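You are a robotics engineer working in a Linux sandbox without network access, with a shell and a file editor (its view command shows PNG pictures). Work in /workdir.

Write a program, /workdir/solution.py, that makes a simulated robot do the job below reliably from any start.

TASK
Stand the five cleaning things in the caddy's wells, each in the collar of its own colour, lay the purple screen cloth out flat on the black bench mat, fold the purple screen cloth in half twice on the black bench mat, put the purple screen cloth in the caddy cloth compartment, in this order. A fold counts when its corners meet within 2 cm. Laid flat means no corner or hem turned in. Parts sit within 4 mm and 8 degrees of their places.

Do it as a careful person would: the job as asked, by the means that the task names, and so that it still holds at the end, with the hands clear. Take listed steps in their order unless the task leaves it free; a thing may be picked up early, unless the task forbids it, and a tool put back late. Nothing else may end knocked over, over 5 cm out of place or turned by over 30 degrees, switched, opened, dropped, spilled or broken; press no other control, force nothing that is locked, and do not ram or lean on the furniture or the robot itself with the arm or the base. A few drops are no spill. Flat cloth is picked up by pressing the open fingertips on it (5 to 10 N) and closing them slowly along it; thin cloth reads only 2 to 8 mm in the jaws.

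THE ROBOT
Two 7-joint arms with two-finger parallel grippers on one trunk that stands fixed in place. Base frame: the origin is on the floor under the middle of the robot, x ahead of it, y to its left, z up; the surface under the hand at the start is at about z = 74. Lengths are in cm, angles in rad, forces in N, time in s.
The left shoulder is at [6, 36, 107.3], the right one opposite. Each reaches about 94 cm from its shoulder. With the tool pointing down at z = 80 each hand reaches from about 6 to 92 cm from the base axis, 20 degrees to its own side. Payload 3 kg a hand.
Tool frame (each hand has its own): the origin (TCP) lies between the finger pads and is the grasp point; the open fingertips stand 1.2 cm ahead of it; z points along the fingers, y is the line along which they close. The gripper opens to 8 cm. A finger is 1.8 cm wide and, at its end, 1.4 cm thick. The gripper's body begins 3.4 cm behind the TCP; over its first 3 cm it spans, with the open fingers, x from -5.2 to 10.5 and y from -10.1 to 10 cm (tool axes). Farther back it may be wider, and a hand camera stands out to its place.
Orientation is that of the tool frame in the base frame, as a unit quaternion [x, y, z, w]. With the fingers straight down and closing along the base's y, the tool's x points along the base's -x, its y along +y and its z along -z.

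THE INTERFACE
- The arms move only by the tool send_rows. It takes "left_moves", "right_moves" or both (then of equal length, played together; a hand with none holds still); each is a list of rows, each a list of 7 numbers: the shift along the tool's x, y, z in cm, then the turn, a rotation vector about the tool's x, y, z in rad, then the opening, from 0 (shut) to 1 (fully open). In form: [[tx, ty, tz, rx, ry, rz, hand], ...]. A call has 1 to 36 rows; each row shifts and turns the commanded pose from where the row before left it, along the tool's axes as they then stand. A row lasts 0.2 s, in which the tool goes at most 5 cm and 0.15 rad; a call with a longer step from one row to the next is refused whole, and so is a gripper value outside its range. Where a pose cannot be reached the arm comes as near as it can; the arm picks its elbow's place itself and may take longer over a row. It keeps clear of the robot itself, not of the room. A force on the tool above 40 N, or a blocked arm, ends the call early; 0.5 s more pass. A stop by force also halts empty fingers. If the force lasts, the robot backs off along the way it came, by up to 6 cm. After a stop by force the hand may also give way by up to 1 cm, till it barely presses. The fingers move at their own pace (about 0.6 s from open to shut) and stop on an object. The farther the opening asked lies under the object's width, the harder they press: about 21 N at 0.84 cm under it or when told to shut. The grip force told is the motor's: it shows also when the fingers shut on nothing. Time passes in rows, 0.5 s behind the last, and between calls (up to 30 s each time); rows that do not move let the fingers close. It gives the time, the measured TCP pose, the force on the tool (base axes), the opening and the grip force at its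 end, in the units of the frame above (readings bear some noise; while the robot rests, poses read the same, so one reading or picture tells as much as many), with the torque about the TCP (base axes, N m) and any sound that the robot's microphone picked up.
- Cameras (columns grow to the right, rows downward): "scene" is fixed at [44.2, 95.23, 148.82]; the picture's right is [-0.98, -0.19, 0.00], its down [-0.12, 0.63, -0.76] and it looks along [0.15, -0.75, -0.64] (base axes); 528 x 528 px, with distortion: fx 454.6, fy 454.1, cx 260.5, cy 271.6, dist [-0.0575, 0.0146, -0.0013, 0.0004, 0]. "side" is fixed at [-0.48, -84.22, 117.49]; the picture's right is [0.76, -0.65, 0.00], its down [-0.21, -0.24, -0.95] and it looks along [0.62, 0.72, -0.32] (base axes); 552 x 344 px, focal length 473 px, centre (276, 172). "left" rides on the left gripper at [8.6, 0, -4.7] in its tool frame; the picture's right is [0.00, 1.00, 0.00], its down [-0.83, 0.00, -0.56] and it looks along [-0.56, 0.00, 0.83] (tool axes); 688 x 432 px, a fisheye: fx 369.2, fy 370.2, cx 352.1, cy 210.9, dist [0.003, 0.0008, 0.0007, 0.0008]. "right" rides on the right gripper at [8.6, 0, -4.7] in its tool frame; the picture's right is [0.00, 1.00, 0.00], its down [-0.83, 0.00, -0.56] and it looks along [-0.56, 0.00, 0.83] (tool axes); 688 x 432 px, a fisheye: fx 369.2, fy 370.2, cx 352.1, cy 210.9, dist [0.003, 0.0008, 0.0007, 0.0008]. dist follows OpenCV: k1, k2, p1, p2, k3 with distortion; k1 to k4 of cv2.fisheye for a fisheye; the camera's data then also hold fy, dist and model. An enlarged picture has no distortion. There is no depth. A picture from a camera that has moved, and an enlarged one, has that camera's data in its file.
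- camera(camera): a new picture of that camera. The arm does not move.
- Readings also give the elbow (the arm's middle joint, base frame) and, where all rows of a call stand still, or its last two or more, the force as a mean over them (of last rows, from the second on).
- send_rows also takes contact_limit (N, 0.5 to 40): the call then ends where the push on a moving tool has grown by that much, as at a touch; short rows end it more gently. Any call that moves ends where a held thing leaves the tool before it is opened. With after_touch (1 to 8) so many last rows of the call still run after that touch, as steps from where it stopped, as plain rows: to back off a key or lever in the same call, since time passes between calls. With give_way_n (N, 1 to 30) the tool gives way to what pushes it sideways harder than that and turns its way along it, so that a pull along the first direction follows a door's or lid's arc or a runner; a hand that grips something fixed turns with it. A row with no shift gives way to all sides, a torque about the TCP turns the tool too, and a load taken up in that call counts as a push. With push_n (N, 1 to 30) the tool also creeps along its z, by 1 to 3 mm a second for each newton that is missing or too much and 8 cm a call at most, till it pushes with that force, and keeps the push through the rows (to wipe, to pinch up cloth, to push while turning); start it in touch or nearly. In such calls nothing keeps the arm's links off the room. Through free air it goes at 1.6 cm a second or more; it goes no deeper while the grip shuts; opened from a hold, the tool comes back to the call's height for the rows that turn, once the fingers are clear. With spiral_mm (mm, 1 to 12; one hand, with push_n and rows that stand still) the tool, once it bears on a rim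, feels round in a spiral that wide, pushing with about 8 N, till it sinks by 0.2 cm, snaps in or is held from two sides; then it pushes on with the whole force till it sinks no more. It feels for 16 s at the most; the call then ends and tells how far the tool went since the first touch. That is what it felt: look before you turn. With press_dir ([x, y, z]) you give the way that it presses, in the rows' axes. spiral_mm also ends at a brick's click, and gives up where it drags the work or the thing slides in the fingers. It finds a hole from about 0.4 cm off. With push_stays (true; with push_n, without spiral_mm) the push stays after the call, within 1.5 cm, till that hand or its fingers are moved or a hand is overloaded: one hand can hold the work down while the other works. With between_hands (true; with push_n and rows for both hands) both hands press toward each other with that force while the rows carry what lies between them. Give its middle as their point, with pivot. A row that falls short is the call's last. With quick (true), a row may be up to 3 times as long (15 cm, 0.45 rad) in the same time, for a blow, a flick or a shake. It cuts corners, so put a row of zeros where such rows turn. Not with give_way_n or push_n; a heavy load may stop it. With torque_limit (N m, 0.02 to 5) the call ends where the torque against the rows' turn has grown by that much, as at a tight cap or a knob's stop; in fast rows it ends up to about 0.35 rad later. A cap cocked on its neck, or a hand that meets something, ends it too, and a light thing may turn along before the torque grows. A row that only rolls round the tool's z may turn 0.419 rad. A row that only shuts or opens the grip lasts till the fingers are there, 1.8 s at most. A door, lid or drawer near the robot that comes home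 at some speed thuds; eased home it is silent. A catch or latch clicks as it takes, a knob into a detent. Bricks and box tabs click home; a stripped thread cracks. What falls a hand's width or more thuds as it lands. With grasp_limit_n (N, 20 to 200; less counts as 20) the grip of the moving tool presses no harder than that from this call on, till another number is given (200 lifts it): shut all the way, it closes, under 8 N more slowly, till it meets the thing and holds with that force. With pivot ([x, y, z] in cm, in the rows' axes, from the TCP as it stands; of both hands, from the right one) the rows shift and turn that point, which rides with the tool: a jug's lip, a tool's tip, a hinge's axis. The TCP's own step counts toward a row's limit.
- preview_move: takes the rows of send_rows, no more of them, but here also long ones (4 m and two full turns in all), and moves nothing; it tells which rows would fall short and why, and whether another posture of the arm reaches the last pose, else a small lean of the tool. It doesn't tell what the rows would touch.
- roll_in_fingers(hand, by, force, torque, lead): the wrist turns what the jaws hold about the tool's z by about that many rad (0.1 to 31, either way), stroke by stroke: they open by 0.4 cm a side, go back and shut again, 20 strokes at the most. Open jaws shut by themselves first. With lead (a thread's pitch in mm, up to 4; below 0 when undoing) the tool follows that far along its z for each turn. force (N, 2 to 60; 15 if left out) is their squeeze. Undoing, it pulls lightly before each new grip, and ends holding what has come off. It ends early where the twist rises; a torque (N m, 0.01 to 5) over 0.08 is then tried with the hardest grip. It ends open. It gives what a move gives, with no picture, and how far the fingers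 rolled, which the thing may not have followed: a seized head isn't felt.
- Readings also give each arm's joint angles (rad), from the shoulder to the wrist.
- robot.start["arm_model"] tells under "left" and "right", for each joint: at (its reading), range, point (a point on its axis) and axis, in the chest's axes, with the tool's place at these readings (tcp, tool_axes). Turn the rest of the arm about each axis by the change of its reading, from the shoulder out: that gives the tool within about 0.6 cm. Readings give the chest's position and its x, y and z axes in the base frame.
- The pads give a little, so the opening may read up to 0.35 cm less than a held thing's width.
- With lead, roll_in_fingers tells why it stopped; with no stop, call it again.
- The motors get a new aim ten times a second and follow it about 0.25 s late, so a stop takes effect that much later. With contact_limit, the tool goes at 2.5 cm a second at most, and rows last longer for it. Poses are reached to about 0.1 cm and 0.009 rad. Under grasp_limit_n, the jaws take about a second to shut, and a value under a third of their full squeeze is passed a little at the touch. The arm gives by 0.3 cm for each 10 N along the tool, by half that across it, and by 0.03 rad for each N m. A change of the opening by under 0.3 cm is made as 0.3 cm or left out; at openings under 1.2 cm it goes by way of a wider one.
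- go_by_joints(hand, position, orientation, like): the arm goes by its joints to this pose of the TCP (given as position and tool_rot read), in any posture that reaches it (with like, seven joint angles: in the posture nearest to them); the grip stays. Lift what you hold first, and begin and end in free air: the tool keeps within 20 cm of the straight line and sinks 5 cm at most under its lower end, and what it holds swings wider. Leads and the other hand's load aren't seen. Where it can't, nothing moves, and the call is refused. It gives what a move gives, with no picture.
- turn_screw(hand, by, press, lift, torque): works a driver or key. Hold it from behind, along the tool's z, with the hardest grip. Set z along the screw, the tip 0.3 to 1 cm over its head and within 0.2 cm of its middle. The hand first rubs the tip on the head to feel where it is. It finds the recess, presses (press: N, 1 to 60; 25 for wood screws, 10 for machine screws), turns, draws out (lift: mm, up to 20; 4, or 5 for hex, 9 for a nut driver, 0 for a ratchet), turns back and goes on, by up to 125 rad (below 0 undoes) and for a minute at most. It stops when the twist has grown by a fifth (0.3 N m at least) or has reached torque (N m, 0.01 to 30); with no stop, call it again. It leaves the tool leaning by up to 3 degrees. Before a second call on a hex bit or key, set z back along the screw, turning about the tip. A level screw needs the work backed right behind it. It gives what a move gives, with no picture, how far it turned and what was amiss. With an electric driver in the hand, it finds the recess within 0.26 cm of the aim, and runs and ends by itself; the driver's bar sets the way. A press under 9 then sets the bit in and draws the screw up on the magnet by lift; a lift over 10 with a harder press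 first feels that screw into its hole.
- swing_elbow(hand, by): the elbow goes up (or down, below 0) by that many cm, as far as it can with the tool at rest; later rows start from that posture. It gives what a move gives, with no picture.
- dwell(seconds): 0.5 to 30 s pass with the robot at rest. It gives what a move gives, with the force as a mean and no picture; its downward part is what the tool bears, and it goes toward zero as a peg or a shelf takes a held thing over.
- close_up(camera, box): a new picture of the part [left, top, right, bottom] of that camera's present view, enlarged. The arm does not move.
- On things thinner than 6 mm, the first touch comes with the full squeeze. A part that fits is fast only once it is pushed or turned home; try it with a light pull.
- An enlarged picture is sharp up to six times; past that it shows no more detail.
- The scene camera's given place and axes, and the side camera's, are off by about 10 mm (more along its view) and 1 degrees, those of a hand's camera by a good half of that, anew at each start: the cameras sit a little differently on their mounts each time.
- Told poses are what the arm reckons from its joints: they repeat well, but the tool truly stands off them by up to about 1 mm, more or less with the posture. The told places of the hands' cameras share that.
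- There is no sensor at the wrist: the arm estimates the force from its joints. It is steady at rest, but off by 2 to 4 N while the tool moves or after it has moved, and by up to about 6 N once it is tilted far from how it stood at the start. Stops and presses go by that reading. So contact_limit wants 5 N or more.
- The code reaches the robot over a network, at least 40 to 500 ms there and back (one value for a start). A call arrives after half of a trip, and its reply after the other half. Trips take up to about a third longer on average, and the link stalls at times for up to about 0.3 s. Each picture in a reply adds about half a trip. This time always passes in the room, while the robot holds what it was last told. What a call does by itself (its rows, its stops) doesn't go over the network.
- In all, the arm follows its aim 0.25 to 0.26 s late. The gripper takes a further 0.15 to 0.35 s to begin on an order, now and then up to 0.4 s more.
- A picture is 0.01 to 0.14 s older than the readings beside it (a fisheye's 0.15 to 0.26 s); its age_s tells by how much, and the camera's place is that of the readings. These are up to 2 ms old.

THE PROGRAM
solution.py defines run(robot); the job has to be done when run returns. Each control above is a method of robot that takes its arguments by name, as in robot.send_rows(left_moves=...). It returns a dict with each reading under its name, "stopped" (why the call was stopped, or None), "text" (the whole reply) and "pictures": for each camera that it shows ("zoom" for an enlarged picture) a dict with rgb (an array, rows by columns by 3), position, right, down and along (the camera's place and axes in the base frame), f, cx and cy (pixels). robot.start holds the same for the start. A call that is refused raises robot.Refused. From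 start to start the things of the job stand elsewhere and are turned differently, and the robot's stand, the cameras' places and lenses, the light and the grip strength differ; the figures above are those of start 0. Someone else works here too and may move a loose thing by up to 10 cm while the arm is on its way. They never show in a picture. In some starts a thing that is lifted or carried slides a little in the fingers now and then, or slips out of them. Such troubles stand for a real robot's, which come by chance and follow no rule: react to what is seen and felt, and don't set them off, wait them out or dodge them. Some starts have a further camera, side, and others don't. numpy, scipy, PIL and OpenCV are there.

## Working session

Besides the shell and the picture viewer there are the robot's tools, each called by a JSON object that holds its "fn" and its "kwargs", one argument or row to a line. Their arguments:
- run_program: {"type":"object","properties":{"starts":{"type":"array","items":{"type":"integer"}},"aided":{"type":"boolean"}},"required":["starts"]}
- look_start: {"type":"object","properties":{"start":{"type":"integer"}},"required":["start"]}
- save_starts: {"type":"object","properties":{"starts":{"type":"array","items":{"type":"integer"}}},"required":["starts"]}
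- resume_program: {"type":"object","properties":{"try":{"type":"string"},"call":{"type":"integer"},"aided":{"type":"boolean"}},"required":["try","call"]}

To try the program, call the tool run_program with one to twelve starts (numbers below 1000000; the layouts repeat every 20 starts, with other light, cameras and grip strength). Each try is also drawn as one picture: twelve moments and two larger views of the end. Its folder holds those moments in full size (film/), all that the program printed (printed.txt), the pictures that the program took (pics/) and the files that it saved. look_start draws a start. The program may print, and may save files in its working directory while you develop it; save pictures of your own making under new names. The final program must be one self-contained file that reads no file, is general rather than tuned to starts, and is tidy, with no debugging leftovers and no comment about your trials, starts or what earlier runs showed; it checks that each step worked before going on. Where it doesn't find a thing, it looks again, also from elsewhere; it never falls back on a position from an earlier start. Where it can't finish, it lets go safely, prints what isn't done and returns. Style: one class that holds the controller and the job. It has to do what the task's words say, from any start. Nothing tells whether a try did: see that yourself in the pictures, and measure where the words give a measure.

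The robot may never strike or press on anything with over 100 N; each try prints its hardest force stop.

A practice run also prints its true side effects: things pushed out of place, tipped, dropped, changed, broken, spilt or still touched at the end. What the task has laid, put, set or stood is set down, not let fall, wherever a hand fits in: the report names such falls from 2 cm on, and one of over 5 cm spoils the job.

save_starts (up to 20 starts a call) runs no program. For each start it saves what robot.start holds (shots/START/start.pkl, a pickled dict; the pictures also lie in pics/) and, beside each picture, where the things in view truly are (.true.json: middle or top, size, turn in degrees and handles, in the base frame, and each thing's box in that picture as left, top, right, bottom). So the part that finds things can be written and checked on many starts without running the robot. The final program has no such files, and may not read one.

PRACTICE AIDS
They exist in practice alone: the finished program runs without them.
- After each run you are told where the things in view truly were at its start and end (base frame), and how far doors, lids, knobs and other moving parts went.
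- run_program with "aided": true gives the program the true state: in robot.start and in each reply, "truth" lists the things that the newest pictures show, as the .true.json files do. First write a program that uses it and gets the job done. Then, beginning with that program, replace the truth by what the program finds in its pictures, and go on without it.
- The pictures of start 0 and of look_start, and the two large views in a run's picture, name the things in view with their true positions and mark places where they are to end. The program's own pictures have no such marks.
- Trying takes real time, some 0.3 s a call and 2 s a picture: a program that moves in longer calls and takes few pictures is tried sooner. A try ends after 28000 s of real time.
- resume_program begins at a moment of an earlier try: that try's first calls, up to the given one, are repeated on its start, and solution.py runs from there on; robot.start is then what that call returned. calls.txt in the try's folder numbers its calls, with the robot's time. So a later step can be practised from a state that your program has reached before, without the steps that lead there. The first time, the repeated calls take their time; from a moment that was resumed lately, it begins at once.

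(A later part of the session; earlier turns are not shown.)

```bash
cd /workdir && cat src/40_things.py src/50_stock.py
```

```text
    # ------------------------------------------------------------------ seeing the five things

    def balanced(self, view):
        return (view.rgb * (self.balance.get(view.camera, np.ones(3)) / 255)).astype(np.float32)

    def coloured(self, view, colour):
        """Mask of the pixels that have this colour."""
        hue, strength, light = cv2.split(cv2.cvtColor(cv2.GaussianBlur(self.balanced(view), (0, 0), 0.9),
                                                      cv2.COLOR_RGB2HSV))
        mask = (np.abs(self.wrap(hue - colour.hue)) < colour.spread) & (strength > colour.pale)
        return (mask & (strength * light > 0.035)).astype(np.uint8)

    def tint(self, view, colour):
        """How much of this colour each pixel holds; zero for any grey."""
        weights = np.cos(np.radians(colour.hue - np.array([0, 120, 240])))
        return cv2.GaussianBlur(self.balanced(view) @ weights.astype(np.float32), (0, 0), 0.8)

    def outline(self, view, thing, foot, axis, beyond=0.0):
        """Points on the outline of a thing's coloured part as the camera sees it, moved outward by beyond."""
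        levels, radii = np.array(thing.shape).T
        eye = self.camera_pose(view)[0] - foot
        eye_level = eye @ axis
        near = self.unit(eye - eye_level * axis)
        distance = max(eye @ near, 1e-3)
        side = np.linspace(0.4, thing.painted - 0.4 - thing.label[1] + thing.label[0], 14)
        side = side + (side > thing.label[0]) * (thing.label[1] - thing.label[0])
        slope = (np.interp(side + 0.05, levels, radii) - np.interp(side - 0.05, levels, radii)) / 0.1
        graze = np.arccos(np.clip((np.interp(side, levels, radii) + slope * (eye_level - side)) / distance, -0.9, 0.9))
        arc = np.linspace(-0.9, 0.9, 15) * graze[0]
        height = np.concatenate([side, side, np.full(15, thing.heel), np.full(9, thing.painted)])
        angle = np.concatenate([graze, -graze, arc if eye_level > 0 else np.pi + arc, np.linspace(-0.9, 0.9, 9)])
        outward = np.outer(np.cos(angle), near) + np.outer(np.sin(angle), np.cross(axis, near))
        points = foot + np.outer(height, axis) + np.interp(height, levels, radii)[:, None] * outward
        tangent = np.vstack([np.tile(axis, (28, 1)), np.cross(axis, outward[28:])])
        normal = self.unit(np.cross(tangent, points - foot - eye))
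        away = np.vstack([outward[:28], 0.3 * outward[28:43] - axis, np.tile(axis, (9, 1))])
        return points + beyond * normal * np.sign(np.sum(normal * away, 1))[:, None]

    def trace(self, view, tint, thing, foot, axis, reach):
        """Where the colour ends near each outline point: pixels, normals (per cm) and whether found."""
        middle = self.project(view, self.outline(view, thing, foot, axis))
        normal = (self.project(view, self.outline(view, thing, foot, axis, 0.1)) - middle) / 0.1
        scale = np.maximum(np.linalg.norm(normal, axis=1), 1.0)
        reach = np.maximum(reach, 3.0 / scale)
        offsets = np.outer(reach, np.linspace(-1, 1, 25))
        lines = middle[:, None] + offsets[..., None] * normal[:, None]
        profile = self.sample(tint, lines)
        inner, outer = profile[:, :4].mean(1), profile[:, -4:].mean(1)
        share = np.clip((profile - outer[:, None]) / np.maximum(inner - outer, 1e-3)[:, None], 0, 1)
        edge = ((share[:, 1:] + share[:, :-1]).mean(1) - 1) * reach
        found = (inner - outer > 0.04) & (outer < 0.45 * inner) & self.in_picture(view, lines).all(1)
        return middle + edge[:, None] * normal, normal / scale[:, None] ** 2, found

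    def fit_pose(self, views, thing, pose_of, values, stiffness, reaches=(0.5, 0.3, 0.2)):
        """Fit the values of pose_of(values) -> (foot, axis) to the colour's edges; also the share that agrees."""
        tints = [self.tint(view, thing) for view in views]
        start = values = np.array(values, float)

        def misfit(trial):
            parts = [np.sum((self.project(view, self.outline(view, thing, *pose_of(trial))) - pixels) * normal, 1)[found]
                     for view, (pixels, normal, found) in zip(views, traces)]
            return np.concatenate([(trial - start) * stiffness, *parts])

        for reach in reaches:
            traces = [self.trace(view, tint, thing, *pose_of(values), reach) for view, tint in zip(views, tints)]
            values = least_squares(misfit, values, loss="cauchy", f_scale=reach / 5, max_nfev=25).x
        return values, np.sum(np.abs(misfit(values)[len(start):]) < 0.1) / (52 * len(views))

    def resting(self, thing, values):
        """Foot and axis of a thing that stands at (x, y) or lies with its foot at (x, y) toward a heading."""
        floor = WELL_FLOOR if self.in_caddy(values[:2]) else BENCH
        if len(values) == 2:
            return self.at_height(values, floor), UP
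        rise = (max(radius for _, radius in thing.shape) - thing.shape[0][1]) / 5.5
        return self.at_height(values[:2], floor + thing.shape[0][1]), self.unit([*self.heading(values[2]), rise])

    def in_caddy(self, points, margin=0.0):
        local = self.placed([0, 0, -self.caddy[2]], *(np.asarray(points)[..., :2] - self.caddy[:2]).T)
        return np.all(np.abs(local) < CADDY / 2 + margin, axis=-1)

    def on_bench(self, point):
        """Whether a point lies on the part of the bench that is worked on, and not behind the leaflet."""
        x, y = self.placed([0, 0, -self.mat[2]], *(point[:2] - self.mat[:2]))
        ahead, beside = self.placed([0, 0, -self.caddy[2]], *(point[:2] - self.caddy[:2]))
        return abs(x) < 33 and -57 < y < 68 and not (ahead > WELL_ROW + 5 and abs(beside) < 24)

    def find_thing(self, view, name, near=None):
        """The best match of a thing in a view, standing or lying, or None; near is where it may still stand."""
        thing = THINGS[name]
        mask = self.coloured(view, thing)
        collar = self.well(thing) + (thing.collar + 0.6) * self.heading(np.arange(0, 360, 20)).T
        cv2.fillPoly(mask, [self.project(view, self.at_height(collar, COLLAR_TOP)).round().astype(np.int32)], 0)
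        soft = cv2.GaussianBlur(mask.astype(np.float32), (0, 0), 1.0)
        shifts = self.at_height(np.stack(np.meshgrid(*[np.arange(-2.4, 2.5, 0.3)] * 2), -1).reshape(-1, 1, 2), 0.0)

        def shifted(guess):
            foot, axis = self.resting(thing, guess)
            inner, outer = (self.sample(soft, self.project(view, shifts + self.outline(view, thing, foot, axis, beyond))).mean(1)
                            for beyond in (-0.3, 0.3))
            return np.max(inner - outer), np.r_[guess[:2] + shifts[np.argmax(inner - outer), 0, :2], guess[2:]]

        guesses = [] if near is None else [shifted(near[:2])]
        _, _, stats, middles = cv2.connectedComponentsWithStats(cv2.dilate(mask, np.ones((5, 5), np.uint8)))
        for k in 1 + np.argsort(-stats[1:, cv2.CC_STAT_AREA])[:6]:
            upright, lying = (self.on_level(view, middles[k], BENCH + h) for h in (thing.painted / 2, 1.5))
            size = stats[k, cv2.CC_STAT_AREA] * (np.linalg.norm(upright - view.origin) / view.focal[0]) ** 2
            if self.on_bench(upright) and 1.5 < size < 110:
                turned = [shifted(np.r_[lying[:2] - self.heading(a) * thing.painted / 2, a]) for a in range(0, 360, 12)]
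                guesses += [shifted(upright[:2]), *sorted(turned, key=lambda guess: -guess[0])[:2]]
        best = None
        for contrast, guess in guesses:
            if contrast > 0.28:
                values, agree = self.fit_pose([view], thing, lambda v: self.resting(thing, v), guess,
                                              np.array([0.02, 0.02, 0.002])[:len(guess)])
                score = (agree + contrast) / 2 + (0.1 if len(guess) == 2 else 0.0)
                if score > (best.score if best else 0.48):
                    foot, axis = self.resting(thing, values)
                    best = SimpleNamespace(foot=foot, axis=axis, standing=len(guess) == 2, score=score)
        return best

    # ------------------------------------------------------------------ seeing the caddy

    def well(self, thing, caddy=None):
        return self.placed(self.caddy if caddy is None else caddy, WELL_ROW, thing.well)

    def find_caddy(self, view):
        """Place the caddy by its five coloured collars; returns whether they were seen."""
        cell, low, high = 0.15, self.on_mat(-12, 18), self.on_mat(26, 68)
        maps = []
        for thing in THINGS.values():
            mask, seen = self.from_above(view, self.coloured(view, thing).astype(np.float32), low, high, cell, COLLAR_TOP)
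            span = np.hypot(*np.meshgrid(*[np.arange(-20, 21) * cell] * 2)) - thing.collar
            ring, outside = np.abs(span) < 0.14, np.abs(span - 0.45) < 0.14
            maps.append(cv2.filter2D(mask * seen, -1, (ring / ring.sum() - outside / outside.sum()).astype(np.float32)))
        best = (0.0, None)
        for turn in np.arange(-30.0, 30.1, 1.5):
            offsets = [self.placed([0, 0, turn], 0.0, thing.well) / cell for thing in THINGS.values()]
            score = sum(ndimage.shift(m, -np.round(offset), order=0) for m, offset in zip(maps, offsets))
            index = np.unravel_index(score.argmax(), score.shape)
            if score[index] > best[0]:
                best = (score[index], np.array([*(low + np.array(index) * cell - WELL_ROW * self.heading(turn)), turn]))
        if best[0] < 0.9:
            return False
        self.caddy = best[1]
        return self.fit_caddy(view, 1e-3)

    def fit_caddy(self, view, stiffness=0.3):
        """Refine the caddy's place on what shows of its collars; returns whether enough of them did."""
        caddy, things = self.caddy, list(THINGS.values())
        tints = [self.tint(view, thing) * cv2.dilate(self.coloured(view, thing), np.ones((7, 7), np.uint8))
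                 for thing in things]
        spokes, offsets = self.heading(np.arange(0, 360, 10)).T, np.linspace(-0.42, 0.42, 15)

        def misfit(trial):
            return np.concatenate([np.linalg.norm(points - self.well(thing, trial), axis=1) - thing.collar
                                   for thing, points in zip(things, ridges)] + [[1e-3, 1e-3, stiffness] * (trial - self.caddy)])

        for _ in range(3):
            ridges = []
            for thing, tint in zip(things, tints):
                lines = self.well(thing, caddy) + spokes[:, None] * (thing.collar + offsets)[:, None]
                pixels = self.project(view, self.at_height(lines, COLLAR_TOP))
                profile = self.sample(tint, pixels)
                peak = profile.max(1)
                good = (peak > 0.08) & (profile[:, [0, -1]].max(1) < 0.4 * peak) & self.in_picture(view, pixels).all(1)
                weight = np.maximum(profile - 0.5 * peak[:, None], 0)[good]
                ridges.append(np.einsum("ij,ijk->ik", weight / weight.sum(1, keepdims=True), lines[good]))
            caddy = least_squares(misfit, caddy, loss="cauchy", f_scale=0.06).x
        if np.sum(np.abs(misfit(caddy)[:-3]) < 0.1) < 12:
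            return False
        self.caddy = caddy
        return True

    # ------------------------------------------------------------------ keeping clear

    def surface(self, thing, foot, axis):
        """Points on the surface of a thing."""
        levels, radii = np.array(thing.shape).T
        heights = np.linspace(0, levels[-1], 9)
        across = self.unit(np.cross(axis, [0.6, 0.8, 0.1]))
        ring = self.heading(np.arange(0, 360, 45)).T @ [across, np.cross(axis, across)]
        return (foot + heights[:, None, None] * axis + np.interp(heights, levels, radii)[:, None, None] * ring).reshape(-1, 3)

    def fixtures(self):
        """Points on the wall, on the caddy's rim and on the leaflet that leans behind it."""
        y, z = (a.ravel() for a in np.meshgrid(np.arange(-60.0, 70.0, 2.0), np.arange(0.0, 28.0, 2.0)))
        wall = np.column_stack([self.on_mat(np.full_like(y, WALL), y), BENCH + z])
        near = np.abs(y) < 36
        leaflet = np.column_stack([self.placed(self.caddy, WELL_ROW + 4.9 + 0.5 * z[near], y[near]), BENCH + z[near]])
        span = np.linspace(-0.5, 0.5, 26)
        rim = [self.placed(self.caddy, *(CADDY * np.column_stack(np.broadcast_arrays(x, y))).T)
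               for x, y in ((span, -0.5), (span, 0.5), (-0.5, span), (0.5, span), (0.28, span))]
        return np.vstack([wall, leaflet, self.at_height(np.vstack(rim), COLLAR_TOP)])

    def neighbours(self, name):
        return {other: self.surface(THINGS[other], seen.foot, seen.axis) for other, seen in self.seen.items() if other != name}

    def clearance(self, position, stance, gap, points):
        """Distance from the points, and from the bench, to a hand whose fingers stand gap apart."""
        axes = self.tool(*stance)
        local = (points - position) @ axes
        boxes = (([-5.2, -10.1, -25.0], [10.5, 10.1, -3.4]), ([-0.9, -gap / 2 - 1.5, -3.4], [0.9, gap / 2 + 1.5, TIP]))
        beyond = [np.maximum(low - local, local - high) for low, high in np.array(boxes)]
        distance = min(np.min(np.linalg.norm(np.maximum(b, 0), axis=1) + np.minimum(b.max(1), 0), initial=50) for b in beyond)
        return min(distance, position[2] - self.hang(stance) - BENCH)

    def hang(self, stance):
        """How far the gripper's body reaches below the TCP."""
        corners = np.array([[x, y, -3.4] for x in (-5.2, 10.5) for y in (-10.1, 10.1)])
        return -(corners @ self.tool(*stance)[2]).min()

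    def grasps(self, hand, name, foot):
        """Stances for holding a thing that stands at foot, best first, each with what is in its way or None."""
        thing, position = THINGS[name], foot + THINGS[name].grip * UP
        others, fixed = self.neighbours(name), self.fixtures()
        options = []
        for pitch in (8, 20, 32, 44):
            for yaw in range(-90, 91, 15):
                if not self.reaches(hand, position, (yaw, pitch), 1.0):
                    continue
                room = {key: self.clearance(position, (yaw, pitch), thing.width + 2.4, points)
                        for key, points in (*others.items(), ("fixtures", fixed))}
                tightest = min(room, key=room.get)
                if room["fixtures"] > 0.5:
                    cloth = self.clearance(position, (yaw, pitch), thing.width + 2.4, self.heap)
                    merit = min(room[tightest], 1.2) + 0.15 * min(cloth, 1.0) - pitch / 25 - abs(yaw) / 400
                    options.append((merit + 5 * (room[tightest] > 0.4), (yaw, pitch), None if room[tightest] > 0.4 else tightest))
        return [option[1:] for option in sorted(options, key=lambda option: -option[0])]

    def free_spot(self, name):
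        """The place on the mat, within reach of both hands, that is farthest from everything else."""
        taken = np.vstack([self.fixtures(), self.heap, *self.neighbours(name).values()])[:, :2]
        spots = np.array([self.on_mat(x, y) for x in np.arange(-17.0, 6.0, 2.0) for y in np.arange(-22.0, 22.0, 2.0)])
        spots = spots[(np.abs(spots[:, 1]) < 15) & (spots[:, 0] > 44) & (spots[:, 0] < 68)]
        room = np.linalg.norm(spots[:, None] - taken, axis=2).min(1)
        return self.at_height(spots[np.argmax(np.minimum(room, 13) + 0.05 * spots[:, 1] - 0.02 * spots[:, 0])], BENCH)

    # ------------------------------------------------------------------ finding, taking and setting down

    def scan(self, hand):
        """Take a picture and note the things that it shows well."""
        view = self.look(hand)
        for name in THINGS:
            found = None if name in self.stocked else self.find_thing(view, name, self.last_place.get(name))
            if found and (name not in self.seen or found.score > 0.75):
                self.seen[name] = found
        return view

    def note_heap(self, view):
        """Keep a rough dome over the crumpled cloth, to stay clear of it."""
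        low, cell = self.on_mat(-30, -62), 1.0
        mask, seen = self.from_above(view, self.coloured(view, PURPLE), low, low + [60, 124], cell, BENCH + 3)
        depth = ndimage.distance_transform_edt(ndimage.binary_fill_holes(mask * seen)) * cell
        if np.count_nonzero(depth) > 60:
            self.heap = np.column_stack([low + np.argwhere(depth) * cell, BENCH + np.minimum(2.5 + 1.5 * depth[depth > 0], 9.5)])

    def outlooks(self, near):
        """Poses from which the hands' cameras see the whole bench, those nearest to a point first."""
        poses = [(hand, np.array([*self.on_mat(x, SIDE[hand] * y), 98.0]), (SIDE[hand] * yaw, 0)) for hand in HANDS
                 for x, y, yaw in ((-16, 30, 75), (-22, 42, 0), (-6, 44, 0), (2, 24, 50), (-14, 50, -60),
                                   (-20, 10, 0), (-4, 14, 0), (-10, 12, -60))]
        poses = [pose for pose in poses if self.reaches(*pose)]
        return sorted(poses, key=lambda pose: np.linalg.norm(pose[1][:2] + 9 * self.heading(pose[2][0]) - near[:2]))

    def use(self, hand):
        """Take the other hand out of the way of this one."""
        self.park(HANDS[hand == "left"])

    def search(self, name, near):
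        """Look over the bench until a thing is found."""
        for hand, position, stance in self.outlooks(near):
            if name in self.seen:
                return
            self.use(hand)
            self.travel(hand, position, stance, 1.0)
            self.note_heap(self.scan(hand))
        if name not in self.seen:
            raise Unfinished(f"the {name} was not found")

    def pick(self, hand, name, stance):
        """Grip a standing thing near its top. Returns its foot and axis in the tool's axes, or None."""
        thing, expected = THINGS[name], self.seen.pop(name).foot
        opening = (thing.width + 2.4) / 8
        level = 87.0 + max(self.hang(stance), TIP)
        back = (level - BENCH - thing.grip) * np.tan(np.radians(stance[1])) * self.heading(stance[0])
        self.use(hand)
        self.travel(hand, self.at_height(expected[:2] - back, level), stance, opening)
        self.scan(hand)
        found = self.seen.get(name)
        if not found or not found.standing or np.linalg.norm(found.foot - expected) > 1.5:
            return None
        position = found.foot + thing.grip * UP
        top = self.at_height(position, found.foot[2] + thing.shape[-1][0] + TIP + 1.0)
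        stopped = (self.move(step=2.0, **{hand: [(self.at_height(position, level), stance), (top,)]})
                   or self.go(hand, position, stance, step=0.5, rest=1, options={"contact_limit": 8}))
        found = self.find_thing(self.look(hand), name, found.foot)
        if not stopped and found and found.standing and np.linalg.norm(found.foot + thing.grip * UP - position) < 0.9:
            self.settle(hand, found.foot + thing.grip * UP, stance)
            self.move(**{hand: [(None, None, (thing.width + 0.8) / 8), (None, None, 0.0)]}, rest=4)
            if abs(self.width(hand) - thing.width) < max(0.5, 0.3 * thing.width):
                axes = self.orientation(hand)
                return SimpleNamespace(name=name, foot=(found.foot - self.position(hand)) @ axes, axis=UP @ axes)
        self.let_go(hand, opening)
        return None

    def let_go(self, hand, opening):
        """Open the fingers a little and lift the hand straight off."""
        self.move(**{hand: [(None, None, opening)]}, rest=3)
        self.go(hand, self.at_height(self.position(hand), 87.0 + max(self.hang(self.stance(hand)), TIP)), step=1.5)

    def holding(self, hand, held):
        return self.width(hand) > 0.4 * THINGS[held.name].width

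    def check_grip(self, hand, held, view):
        """Measure anew how a thing sits in the fingers; returns whether it was seen there."""
        axes, position = self.orientation(hand), self.position(hand)

        def pose_of(values):
            turn = Rotation.from_rotvec([values[3], values[4], 0.0])
            return position + axes @ (turn.apply(held.foot) + values[:3]), axes @ turn.apply(held.axis)

        values, agree = self.fit_pose([view], THINGS[held.name], pose_of, np.zeros(5), np.array([0.3, 0.5, 0.1, 5.0, 1.0]),
                                      (0.8, 0.5, 0.3, 0.2))
        foot, axis = pose_of(values)
        held.foot, held.axis = (foot - position) @ axes, axis @ axes
        return agree > 0.4

    def hand_for(self, held, foot, stance):
        """Where the TCP has to be for the held thing's foot to be at this point."""
        return foot - self.tool(*stance) @ held.foot

    def carry(self, hand, held, route, stance):
        """Carry a thing along a route, no higher than is needed; returns whether it is still held."""
        thing, start, first = THINGS[held.name], self.position(hand), self.stance(hand)
        foot = self.foot_of(hand, held)
        points = np.vstack([self.fixtures(), self.heap, *self.neighbours(held.name).values()])
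        corners = np.array([foot, *route])[:, :2]
        way = np.vstack([np.linspace(a, b, 16) for a, b in zip(corners, corners[1:])])
        close = np.linalg.norm(points[:, None, :2] - way, axis=2).min(1) < max(r for _, r in thing.shape) + 1.5
        level = max(route[-1][2], np.max(points[close, 2], initial=BENCH) + 1.2)
        stances = [*np.linspace(first, [*stance, 0.0][:3], 16), *[stance] * (len(way) - 16)]
        while level < 86 and min(self.clearance(self.hand_for(held, self.at_height(spot, level), s), s, thing.width, points)
                                 for spot, s in zip(way[1:], stances[1:])) < 0.8:
            level += 1.0
        path = [(self.hand_for(held, self.at_height(spot, level), stance), stance) for spot in route]
        stopped = (self.go(hand, start + (level - foot[2]) * UP, step=1.0)
                   or self.move(step=2.5, turn=6.0, rest=1, **{hand: [*path, (self.hand_for(held, route[-1], stance),)]}))
        return not stopped and self.holding(hand, held)

    def lower(self, hand, held, level, step):
        """Lower the held thing's foot to a level or until it touches; returns the height that it reached."""
        for limit in (6, 8):
            height = self.foot_of(hand, held)[2]
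            if height > level + 0.75 and not self.go(hand, self.position(hand) - (height - level) * UP, step=step,
                                                     options={"contact_limit": limit}):
                break
        return self.foot_of(hand, held)[2]

    def foot_of(self, hand, held):
        return self.position(hand) + self.orientation(hand) @ held.foot

    def set_down(self, hand, held):
        """Stand the held thing on a free part of the mat."""
        thing, spot, pitch = THINGS[held.name], self.free_spot(held.name), self.stance(hand)[1]
        stance = next((s for s, _ in self.grasps(hand, held.name, spot) if abs(s[1] - pitch) < 5), (0, pitch))
        if self.carry(hand, held, [spot + 1.5 * UP], stance):
            self.check_grip(hand, held, self.look(hand))
            self.lower(hand, held, BENCH - 0.4, 0.2)
        self.seen[held.name] = SimpleNamespace(foot=self.at_height(self.foot_of(hand, held), BENCH), axis=UP, standing=True)
        self.let_go(hand, (thing.width + 1.6) / 8)

    # ------------------------------------------------------------------ stocking the caddy

    def insert(self, held):
        """Stand the thing that the left hand holds in its well; returns whether it went in."""
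        thing, stance = THINGS[held.name], (self.caddy[2], self.stance("left")[1])
        hover = COLLAR_TOP + 0.9
        route = [self.at_height(self.placed(self.caddy, WELL_ROW - back, thing.well), hover) for back in (7.0, 0.0)]
        if not self.carry("left", held, route, stance):
            return False
        for nudge in ((0, 0), (0.2, 0), (-0.2, 0), (0, 0.2), (0, -0.2)):
            view = self.look("left")
            if not self.fit_caddy(view) or not self.check_grip("left", held, view):
                return False
            goal = self.at_height(self.well(thing) + nudge, COLLAR_TOP + 0.4)
            self.settle("left", self.hand_for(held, goal, stance), stance)
            if (self.lower("left", held, COLLAR_TOP - 0.8, 0.1) < COLLAR_TOP - 0.55
                    and self.lower("left", held, WELL_FLOOR - 0.3, 0.2) < WELL_FLOOR + 0.8):
                self.let_go("left", (self.width("left") + 0.7) / 8)
                return True
            self.go("left", self.hand_for(held, self.at_height(goal, hover), stance), step=0.5, rest=1)
        return False

    def locate_caddy(self):
        for x, y, z in ((3, 42.5, 92), (0, 36, 94), (-4, 48, 94), (-8, 42.5, 96)):
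            self.travel("left", np.array([*self.on_mat(x, y), z]), (0, 5), 1.0)
            if self.find_caddy(self.look("left")):
                return
        raise Unfinished("the caddy was not found")

    def advance(self, name, shift=False):
        """Do the next thing that brings a thing nearer to its well, or (shift) only out of the way."""
        self.search(name, self.last_place.get(name, self.mat))
        found = self.seen[name]
        self.last_place[name] = found.foot
        if not found.standing:
            raise Unfinished("lying")
        hand = "left" if found.foot[1] > -18 else "right"
        options = self.grasps(hand, name, found.foot)
        if not options:
            raise Unfinished(f"the {name} is out of reach")
        stance, blocker = options[0]
        if blocker and not shift:
            return self.advance(blocker, True)
        held = self.pick(hand, name, stance)
        if held and hand == "left" and not shift and stance[1] < 25 and self.insert(held):
            self.stocked.append(name)
            self.seen[name] = SimpleNamespace(foot=self.at_height(self.well(THINGS[name]), WELL_FLOOR), axis=UP, standing=True)
        elif held and self.holding(hand, held):
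            self.set_down(hand, held)
        elif held:
            self.let_go(hand, 0.5)

    def stock_caddy(self):
        self.locate_caddy()
        for name in THINGS:
            self.search(name, self.on_mat(-20, 42 if name[0] in "gr" else -42))
        for name in THINGS:
            for _ in range(10):
                if name not in self.stocked:
                    self.advance(name)
```

```bash
cd /workdir && cat src/60_clothsee.py src/70_cloth.py harness.py
```

```text
    # ------------------------------------------------------------------ seeing the cloth

    def cloth_shape(self, views, height=BENCH + 0.1):
        """The cloth's outline on the bench, counter-clockwise and evenly spaced, or None."""
        low = self.on_mat(-32, -62)
        cloth = clear = False
        for view in views:
            mask, seen = self.from_above(view, self.coloured(view, PURPLE).astype(np.float32), low, low + [64, 130], CELL, height)
            cloth, clear = cloth | (seen & (mask > 0.5)), clear | (seen & (mask <= 0.5))
        mask = ndimage.binary_opening(ndimage.binary_closing(cloth & ~clear, iterations=2))
        contours, _ = cv2.findContours(mask.astype(np.uint8), cv2.RETR_EXTERNAL, cv2.CHAIN_APPROX_NONE)
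        contour = max(contours, key=cv2.contourArea, default=None)
        if contour is None or cv2.contourArea(contour) * CELL ** 2 < 6:
            return None
        cells = contour[:, 0, ::-1]
        points = ndimage.gaussian_filter1d(low + cells * CELL, 1.2, axis=0, mode="wrap")
        if cv2.contourArea(points.astype(np.float32), oriented=True) < 0:
            points, cells = points[::-1], cells[::-1]
        sure = ~ndimage.binary_dilation(~(cloth | clear), iterations=3)[tuple(cells.T)]
        run = np.r_[0, np.cumsum(np.linalg.norm(np.diff(points, axis=0), axis=1))]
        even = np.arange(0, run[-1], CELL)
        points = np.column_stack([np.interp(even, run, column) for column in points.T])
        shape = SimpleNamespace(points=points, sure=np.interp(even, run, sure) > 0.99,
                                area=cv2.contourArea(contour) * CELL ** 2, middle=low + np.argwhere(mask).mean(0) * CELL)
        shape.corners = self.corners(shape)
        return shape

    def corners(self, shape):
        """The outline's pointed places, each with its two edges and how far it is from a flat right angle."""
        points, reach = shape.points, int(2.5 / CELL)
        before, after = points - np.roll(points, reach, 0), np.roll(points, -reach, 0) - points
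        turn = np.degrees(np.arctan2(before[:, 0] * after[:, 1] - before[:, 1] * after[:, 0], np.sum(before * after, 1)))
        found = []
        for k in np.flatnonzero((turn == ndimage.maximum_filter1d(turn, 2 * reach, mode="wrap")) & (turn > 35)):
            arcs = [(k + way * np.arange(int(0.7 / CELL), int(4.5 / CELL))) % len(points) for way in (1, -1)]
            if not shape.sure[np.r_[k, arcs[0][:12], arcs[1][:12]]].all():
                continue
            middles = np.array([points[arc].mean(0) for arc in arcs])
            edges = np.array([np.linalg.svd(points[arc] - middle)[2][0] for arc, middle in zip(arcs, middles)])
            edges *= np.sign(np.sum(edges * (middles - points[k]), 1))[:, None]
            normals = edges[:, ::-1] * [-1, 1]
            angle = np.degrees(np.arccos(np.clip(edges[0] @ edges[1], -1, 1)))
            if not 15 < angle < 150:
                continue
            tip = np.linalg.solve(normals, np.sum(normals * middles, 1))
            waviness = max(np.std((points[arc] - middle) @ normal) for arc, middle, normal in zip(arcs, middles, normals))
            blunt = np.linalg.norm(points - tip, axis=1).min()
            found.append(SimpleNamespace(tip=tip if blunt < 0.6 else points[k], edges=edges, inward=self.unit(edges.sum(0)),
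                                         angle=angle, index=k, flaw=abs(angle - 88) / 20 + waviness / 0.15 + blunt / 0.6))
        return found

    # ------------------------------------------------------------------ handling the cloth

    def workplace(self):
        """Where the cloth's middle is to lie: on the mat, and within reach of both hands."""
        return np.array([min(self.mat[0] - 3.0, 66.3), np.clip(0.0, self.mat[1] - 8, self.mat[1] - 1)])

    def pose_at(self, hand, position, yaw):
        """A position with the stance at this yaw that leans least and still reaches it."""
        away = self.heading(self.azimuth(hand, position) - yaw)
        stances = [(yaw, lean * away[0], lean * away[1]) for lean in (0, 4, 8, 12, 16, 20)]
        return np.array(position, float), next((s for s in stances if self.reaches(hand, position, s, 0.7)), stances[0])

    def overlook(self, hand, point, height=40.0):
        """A picture of the bench around a point, taken from nearly straight above it."""
        for pitch in (-25, -15, -5, 5, 15):
            sight = self.heading(pitch + 27)
            eye = self.at_height(point, BENCH) + height * np.array([-sight[1], 0, sight[0]])
            position = eye - self.tool(0, pitch) @ [8.6, 0, -4.7]
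            if self.reaches(hand, position, (0, pitch), 1.0):
                break
        self.travel(hand, position, (0, pitch), 0.2)
        return self.look(hand)

    def has_cloth(self, *hands):
        return all(0.07 < self.width(hand) < 1.5 and self.opening[hand] == 0 for hand in hands)

    def pinch(self, hand, point, yaw, gap=4.0):
        """Press the open fingertips on the cloth and close them; returns whether they hold some."""
        position, stance = self.pose_at(hand, self.at_height(point, BENCH + TIP + 0.6), yaw)
        self.go(hand, position + 3 * UP, stance, gap / 8, step=2.0)
        self.go(hand, position, step=0.8, options={"contact_limit": 8})
        closing = np.r_[gap, gap, np.arange(gap, 1.3, -0.4), 0.9, 0.45, 0, 0]
        self.send({hand: [[0.0] * 6 + [width / 8] for width in closing]}, push_n=7)
        self.go(hand, self.position(hand) + 1.2 * UP, opening=0.0, step=0.6, rest=1)
        if self.has_cloth(hand):
            return True
        self.release(hand)
        return False

    def release(self, *hands):
        """Open the fingers where they are and lift them off."""
        self.move(rest=3, **{hand: [(None, None, 0.5)] for hand in hands})
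        self.move(step=2.0, **{hand: [(self.at_height(self.position(hand), max(89.0, self.position(hand)[2])),)] for hand in hands})

    def take(self, hand, corner, hem, along=1.3, across=3.2, gap=4.0):
        """Pinch the cloth at a corner, along one of its two hems and across it; returns whether that worked."""
        for attempt in range(3):
            yaw = self.azimuth(hand, corner.tip) - SIDE[hand] * 45
            yaw += self.wrap(self.bearing(corner.edges[hem]) - yaw)
            if not -185 < SIDE[hand] * (yaw - self.azimuth(hand, corner.tip)) < 95:
                yaw -= 180 * np.sign(yaw)
            self.travel(hand, *self.pose_at(hand, self.at_height(corner.tip, 89.0), yaw), 0.2)
            shape = self.cloth_shape([self.look(hand)])
            close = [c for c in (shape.corners if shape else []) if np.linalg.norm(c.tip - corner.tip) < 2.5]
            if not close:
                return False
            corner = min(close, key=lambda c: c.flaw)
            skew = self.wrap(self.bearing(corner.edges[hem]) - yaw, 180)
            point = corner.tip + (along + 0.3 * attempt) * corner.edges[hem] + (across + 0.5 * attempt) * corner.edges[1 - hem]
            if self.pinch(hand, point, yaw + skew, gap + 0.8 * attempt):
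                return True
        return False

    def lead(self, hand, points, yaw, step=2.5):
        """Lead the cloth in one hand through points; returns whether it is still held."""
        return not self.move(step=step, rest=1, **{hand: [self.pose_at(hand, p, yaw) for p in points]}) and self.has_cloth(hand)

    def lead_both(self, points, apart, yaws, step=2.5):
        """Lead the middle between both hands through points; returns whether both still hold the cloth."""
        paths = {hand: [self.pose_at(hand, np.add(p, [0, SIDE[hand] * apart / 2, 0]), yaw) for p in points]
                 for hand, yaw in zip(HANDS, yaws)}
        return not self.move(step=step, rest=1, **paths) and self.has_cloth(*HANDS)

    def apart(self):
        return float(np.linalg.norm(self.position("left") - self.position("right")))

    def stretch(self, most):
        """Draw the hands apart until the cloth between them is taut; returns how far apart to keep them."""
        self.go("left", self.position("left") + [0, max(most - self.apart(), 0.1), 0], step=0.25, options={"contact_limit": 5})
        return self.apart() - 0.6

    def trailing(self, shape, direction):
        """The well formed corner that lies farthest in a direction, or None."""
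        extreme = np.max(shape.points @ direction) if shape else 0.0
        corners = [c for c in (shape.corners if shape else []) if c.tip @ direction > extreme - 6 and c.angle < 125]
        return max(corners, key=lambda c: c.tip @ direction - 2 * c.flaw, default=None)

    def find_cloth(self):
        """Look at the cloth from above, wherever it is."""
        places = [self.cloth_place, self.workplace(), self.on_mat(-3, -41), self.on_mat(-3, 25)]
        for place in places:
            for _ in range(3):
                hand = "left" if place[1] > self.workplace()[1] + 6 else "right"
                self.use(hand)
                shape = self.cloth_shape([self.overlook(hand, place, 45.0)])
                if not shape:
                    break
                place = self.cloth_place = shape.middle
                if shape.sure.mean() > 0.97:
                    return shape
            if shape:
                return shape
        raise Unfinished("the cloth was not found")

    def toss(self, shape):
        """Take the cloth up and trail it out on the mat, so that a corner lies free at its right end."""
        x, y = self.workplace()
        hand = "left" if shape.middle[1] > y + 12 else "right"
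        self.use(hand)
        corner = min(shape.corners, key=lambda c: c.flaw, default=None)
        if not (corner and corner.flaw < 1.6 and shape.area > 300 and self.take(hand, corner, 0)):
            self.travel(hand, *self.pose_at(hand, self.at_height(shape.middle, 90.0), 0), 0.75)
            self.go(hand, self.at_height(shape.middle, BENCH + 3.5), step=1.0, options={"contact_limit": 6})
            self.move(rest=3, **{hand: [(None, None, 0.0)]})
            if not self.has_cloth(hand) and not self.pinch(hand, shape.middle, 0, 5.0):
                return False
        self.cloth_place = np.array([x, y - 6])
        rise = self.at_height((self.position(hand)[:2] + shape.middle) / 2, 104.0)
        held = (self.lead(hand, [rise], self.stance(hand)[0], 3.0)
                and self.lead(hand, [self.at_height(rise, 119.0), [x - 2, y - 24, 119.0]], 0, 4.0)
                and self.lead(hand, [[x - 2, y - 24, 112.0], [x - 2, y + 6, 81.0], [x - 2, y + 12, 78.0]], 0))
        self.release(hand)
        return held

    def open_out(self):
        """From a trailed-out cloth, work up to holding two neighbouring corners; returns whether that worked."""
        x, y = self.workplace()
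        self.use("right")
        corner = self.trailing(self.cloth_shape([self.overlook("right", [x, y - 12])]), np.array([0.0, -1.0]))
        if not corner or not self.take("right", corner, 0):
            return False
        if not self.lead("right", [[x - 2, self.position("right")[1] + 12, 100.0], [x - 4, y + 6, 121.0],
                                   [x - 4, y + 6, 114.0], [x - 4, y - 26, 81.0], [x - 4, y - 33, 77.5]], 45):
            return False
        corner = self.trailing(self.cloth_shape([self.overlook("left", [x - 4, y - 2])]), np.array([0.0, 1.0]))
        if not corner or np.linalg.norm(corner.tip - self.position("right")[:2]) < 33.5:
            return False
        if not self.take("left", corner, 1, 1.5, 6.0):
            return False
        yaws = (self.stance("left")[0] + self.wrap(-45 - self.stance("left")[0], 180), 45)
        if not self.lead_both([[x + 9, y - 3, 103.0]], self.apart() - 3, yaws, 3.0):
            return False
        if not self.lead_both([[x + 9, y - 3, 97.0], [x - 8, y - 3, 80.0], [x - 11, y - 3, 78.0]], self.stretch(40.0), yaws):
            return False
        self.release("left")
        corner = self.trailing(self.cloth_shape([self.overlook("left", [x + 2, y])]), self.heading(-15))
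        return (bool(corner) and 20 < np.linalg.norm(corner.tip - self.position("right")[:2]) < 31
                and self.take("left", corner, 1))

    def lay(self, way):
        """Lay the cloth out by the hem that both hands hold, away from the robot (way 1) or toward it (-1)."""
        x, y = self.workplace()
        yaws = [self.stance(hand)[0] + self.wrap(90 - self.stance(hand)[0] + SIDE[hand] * 0 - 0, 180) for hand in HANDS]
        yaws = (-90, 90)
        if not self.lead_both([[x - way * 9, y, 98.0], [x - way * 17, y, 110.0]], min(self.apart(), 26) - 2, yaws, 3.0):
            return False
        path = [[x - way * 17, y, 104.0], [x - way * 13, y, 99.0], [x + way * 8, y, 78.0], [x + way * 11, y, 75.8]]
        return self.lead_both(path, self.stretch(28.5), yaws, 2.0)

    def let_down(self):
        """Lower whatever cloth the hands still hold onto the mat, and let go."""
        hands = [hand for hand in HANDS if self.has_cloth(hand)]
        if hands:
            if max(self.position(hand)[2] for hand in hands) > 80:
                shift = self.at_height(self.workplace(), 78.5) - np.mean([self.position(hand) for hand in hands], axis=0)
                self.move(step=2.5, **{hand: [(self.position(hand) + shift,)] for hand in hands})
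            self.release(*hands)

# ---- dev harness
import pickle, time, sys
class Dev(Job):
    def __init__(s, robot):
        s.logf = open('log.txt', 'w'); s.k = 0; s.calls = 0
        robot.start.setdefault('arm_model', pickle.load(open('/workdir/shots/0/start.pkl', 'rb'))['arm_model'])
        super().__init__(robot)
    def restore(s, path):
        d = pickle.load(open('/workdir/runs/' + path + '.pkl', 'rb'))
        s.mount, s.mat, s.balance, s.caddy = d['mount'], d['mat'], d['balance'], d['caddy']
        for h in HANDS:
            if s.width(h) < 0.6: s.opening[h] = 0.0
    def log(s, *a):
        a = [np.round(x, 2).tolist() if isinstance(x, np.ndarray) and x.dtype != object else round(float(x), 2) if isinstance(x, (float, np.floating)) else x for x in a]
        print(f"[{s.calls} t{s.state['time']:.0f}]", *a, file=s.logf, flush=True)
    def call(s, name, **kw):
        s.calls += 1
        r = super().call(name, **kw)
        if r.get('stopped') and 'as much as was asked' not in r['stopped']: s.log('STOP', r['stopped'][:130])
        odd = [l[:160] for l in r['text'].split('\n') if 'short' in l]
        if odd and name != 'preview_move': s.log('NOTE', odd)
        return r
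    def look(s, camera, name=None):
        return s.keep(super().look(camera), camera, name)
    def zoom(s, camera, box, name):
        return s.keep(s.view(camera, s.call('close_up', camera=camera, box=box)['pictures']['zoom']), camera, name)
    def snap(s, name, centre=None, half=26, camera='scene'):
        if not hasattr(s, 'fixed'): s.fixed = {}
        if camera not in s.fixed: s.fixed[camera] = Job.look(s, camera)
        v = s.fixed[camera]; c = np.array([*s.workplace(), 78.0]) if centre is None else np.array(centre, float)
        u = s.project(v, c); r = half * v.focal[0] / np.linalg.norm(c - v.origin)
        H, W = v.rgb.shape[:2]
        s.zoom(camera, [int(max(0, u[0] - r)), int(max(0, u[1] - r * .63)), int(min(W, u[0] + r)), int(min(H, u[1] + r * .63))], name)
    def keep(s, v, camera, name):
        d = dict(vars(v)); d['state'] = {k: x for k, x in s.state.items() if k not in ('pictures', 'text', 'arm_model')}
        d['mount'] = {h: m.copy() for h, m in s.mount.items()}; d['mat'] = s.mat; d['balance'] = s.balance; d['caddy'] = s.caddy
        rgb = d.pop('rgb'); d['png'] = cv2.imencode('.png', rgb)[1]
        d['call'] = s.calls
        pickle.dump(d, open((name or f'v{s.calls:03d}_{camera}') + '.pkl', 'wb'))
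        return v
    def truth(s, key):
        for t in s.state.get('truth', []):
            if key in t['name']: return t
    def cl(s, tag=''):
        t = s.truth('purple')
        if t: s.log('   cloth', tag, t['own_corners'], t.get('lies_open'), t.get('top_z')); return np.array(t['own_corners'])
    def st(s, tag=''):
        s.log(tag, *[x for h in HANDS for x in (h[0], s.position(h), s.width(h), s.force(h))])
    def pose_truth(s, name):
        t = s.truth(name)
        return t and (t['centre'], t['tilt'])
    def pick(s, hand, name, stance):
        f = s.seen[name].foot
        r = super().pick(hand, name, stance)
        s.log('PICK', hand, name[:3], stance, f[:2], '->', r and 'ok', 'w', s.width(hand), '' if r else s.pose_truth(name))
        return r
    def check_grip(s, hand, held, view):
        f0 = held.foot.copy(); r = super().check_grip(hand, held, view)
        ax = s.orientation(hand); foot = s.position(hand) + ax @ held.foot; axis = ax @ held.axis
        t = s.truth(held.name); c = foot + axis * THINGS[held.name].shape[-1][0] / 2
        if not r or np.linalg.norm(held.foot - f0) > 0.4 or (t and np.linalg.norm(c - t['centre']) > 0.25):
            s.log('  grip', r, 'moved', held.foot - f0, 'axis', axis, 'centre', c, 'w', s.width(hand), s.pose_truth(held.name))
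        return r
    def fit_caddy(s, view, *a):
        c = s.caddy; r = super().fit_caddy(view, *a)
        if not r or (not a and np.linalg.norm(s.well(THINGS['green polish jar']) - s.well(THINGS['green polish jar'], c)) > 0.2): s.log('  caddy', r, s.caddy)
        return r
    def lower(s, hand, held, level, step):
        r = super().lower(hand, held, level, step)
        if r > level + 0.75: s.log('  lower', level, 'reached', r, s.force(hand))
        return r
    def carry(s, hand, held, route, stance):
        r = super().carry(hand, held, route, stance)
        if not r: s.log('  CARRY LOST', held.name, s.position(hand), s.width(hand))
        return r
    def insert(s, held):
        r = super().insert(held); s.log('INSERT', held.name[:3], r); return r
    def search(s, name, near):
        if name not in s.seen: s.log('SEARCH', name[:3])
        return super().search(name, near)
    def shape_log(s, tag, sh):
        s.log(tag, 'area', round(sh.area), [(np.round(c.tip, 1).tolist(), round(c.angle), round(float(c.flaw), 1)) for c in sh.corners if c.flaw < 3.5]); s.cl()
def tb():
    import traceback
    return ' | '.join(l.strip() for l in traceback.format_exc().split('\n')[-8:] if '~' not in l and '^' not in l)[-420:]
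def traced(name, after=None):
    def f(s, *a, **k):
        r = getattr(Job, name)(s, *a, **k)
        if after: after(s, r, *a)
        return r
    setattr(Dev, name, f)
traced('pinch', lambda s, r, h, p, yaw, *a: s.log('pinch', h, p, round(yaw), r, s.width(h)))
traced('take', lambda s, r, h, c, *a: r or s.log('take FAILED', h, c.tip))
traced('trailing', lambda s, r, sh, d: s.log('trailing', r and (np.round(r.tip, 1).tolist(), round(r.angle), round(float(r.flaw), 1), round(float(np.linalg.norm(r.tip - s.position('right')[:2])), 1)), 'true', r and s.truth('purple') and round(float(np.linalg.norm(np.array(s.truth('purple')['own_corners'])[:, :2] - r.tip, axis=1).min()), 1)))
traced('stretch', lambda s, r, *a: s.log('stretch', r))
traced('toss', lambda s, r, *a: s.log('TOSS', r))
traced('open_out', lambda s, r, *a: s.log('OPEN', r))
traced('lay', lambda s, r, *a: s.log('LAY', r))

def runno():
    import os
    return int(os.path.basename(os.getcwd())[:3])
def startno():
    import os
    return int(os.getcwd().split('start')[-1].split('_')[0])
def above(j, name, hand='right', at=None, h=46):
    j.use(hand); v = j.overlook(hand, j.workplace() if at is None else at, h); j.keep(v, hand, name); sh = j.cloth_shape([v]); j.shape_log(name, sh); return sh
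def touch(j, spots, gap):
    poses = {h: j.pose_at(h, j.at_height(p, BENCH + TIP + 0.6), yaw) for h, (p, yaw) in spots.items()}
    j.move(**{h: [(j.at_height(p, 90), s, gap / 8), (p + 3 * UP,)] for h, (p, s) in poses.items()})
    j.move(step=0.8, options={"contact_limit": 8}, **{h: [(p,)] for h, (p, s) in poses.items()})
    j.send({h: [[0.0] * 6 + [gap / 8]] * 2 for h in spots}, push_n=6)
def pinch2(j, spots, gap):
    touch(j, spots, gap)
    closing = np.r_[gap, np.arange(gap, 1.3, -0.4), 0.9, 0.45, 0, 0]
    j.send({h: [[0.0] * 6 + [w / 8] for w in closing] for h in spots}, push_n=7)
    j.move(step=0.6, rest=1, **{h: [(j.position(h) + 1.2 * UP, None, 0.0)] for h in spots})
    j.log('pinch2', [j.width(h) for h in spots]); return j.has_cloth(*spots)
def drag(j, shifts, n=5):
    j.move(step=0.7, rest=1, options=dict(push_n=n), **{h: [(j.position(h) + [*d, 0],)] for h, d in shifts.items()})
    j.st('dragged')
    j.move(step=2.0, **{hand: [(j.at_height(j.position(hand), 89.0),)] for hand in shifts})
def quad(j, sh):
    cs = sorted(sh.corners, key=lambda c: abs(c.angle - 90))[:4]; cs.sort(key=lambda c: c.tip[0])
    near = sorted(cs[:2], key=lambda c: -c.tip[1]); far = sorted(cs[2:], key=lambda c: -c.tip[1])
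    return np.array([c.tip for c in near]), np.array([c.tip for c in far])
def plough(j, h, hem, inward, gap=4.5, bite=3.0):
    yaw = j.bearing(inward) - 90
    mid = j.azimuth(h, hem) - SIDE[h] * 45
    yaw = mid + j.wrap(yaw - mid, 180)
    touch(j, {h: (hem + inward * (bite - gap / 2), yaw)}, gap)
    ws = np.r_[gap, np.arange(gap, 1.3, -0.4), 0.9, 0.45, 0, 0]
    way = np.r_[inward, 0] @ j.orientation(h)
    j.send({h: [[*(way * dd).tolist(), 0, 0, 0, w / 8] for w, dd in zip(ws, -np.diff(np.r_[gap, ws]) / 2)]}, push_n=7)
    j.go(h, j.position(h) + 1.2 * UP, opening=0.0, step=0.6, rest=1)
    j.log('plough', j.width(h), j.position(h)); j.cl()
    return yaw
def leaning(j, yaw, toward, lean):
    a = j.heading(j.bearing(toward) - yaw)
    return (yaw, lean * a[0], lean * a[1])
def scoop(j, h, edge, y, lean=62, gap=6.0):
    X = np.array([1.0, 0]); yaw = -SIDE[h] * 90; st = leaning(j, yaw, X, lean)
    z = j.tool(*st)[:, 2]; u = np.array([-z[2], 0, z[0]])
    tcp = lambda x, zz, g=gap: np.array([edge + x, y, zz]) - TIP * z + g / 2 * u
    j.move(**{h: [(np.array([edge - 6, y, 92.]), (yaw, 0, 0), gap / 8), (tcp(-5, 82), st), (tcp(-5, 70.8),)]}, step=3)
    j.move(**{h: [(tcp(-0.6, 70.8),)]}, step=0.8, options={'contact_limit': 8})
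    j.move(**{h: [(tcp(-0.6, 75.5),), (tcp(0.2, 75.5),)]}, step=0.5)
    j.move(**{h: [(tcp(0.2, 75.5, g), None, g / 8) for g in np.r_[np.arange(gap, 0.1, -0.75), 0]]}, step=1, rest=3)
    j.log('scoop', j.width(h), j.position(h)); j.cl()
    return st
def rollgrab(j, h, pin, outward, gap=5.5, lean=0):
    yaw = j.bearing(outward) - 90
    mid = j.azimuth(h, pin) - SIDE[h] * 45
    yaw = mid + j.wrap(yaw - mid, 180)
    touch(j, {h: (pin + outward * gap / 2, yaw)}, gap)
    ws = np.r_[gap, np.arange(gap, 1.3, -0.5), 0.9, 0.45, 0, 0]
    way = np.r_[-outward, 0] @ j.orientation(h)
    j.send({h: [[*(way * dd).tolist(), 0, 0, 0, w / 8] for w, dd in zip(ws, -np.diff(np.r_[gap, ws]) / 2)]}, push_n=5)
    j.go(h, j.position(h) + 1.0 * UP, opening=0.0, step=0.6, rest=1)
    j.log('rollgrab', j.width(h), j.position(h)); j.cl()
    return yaw
```

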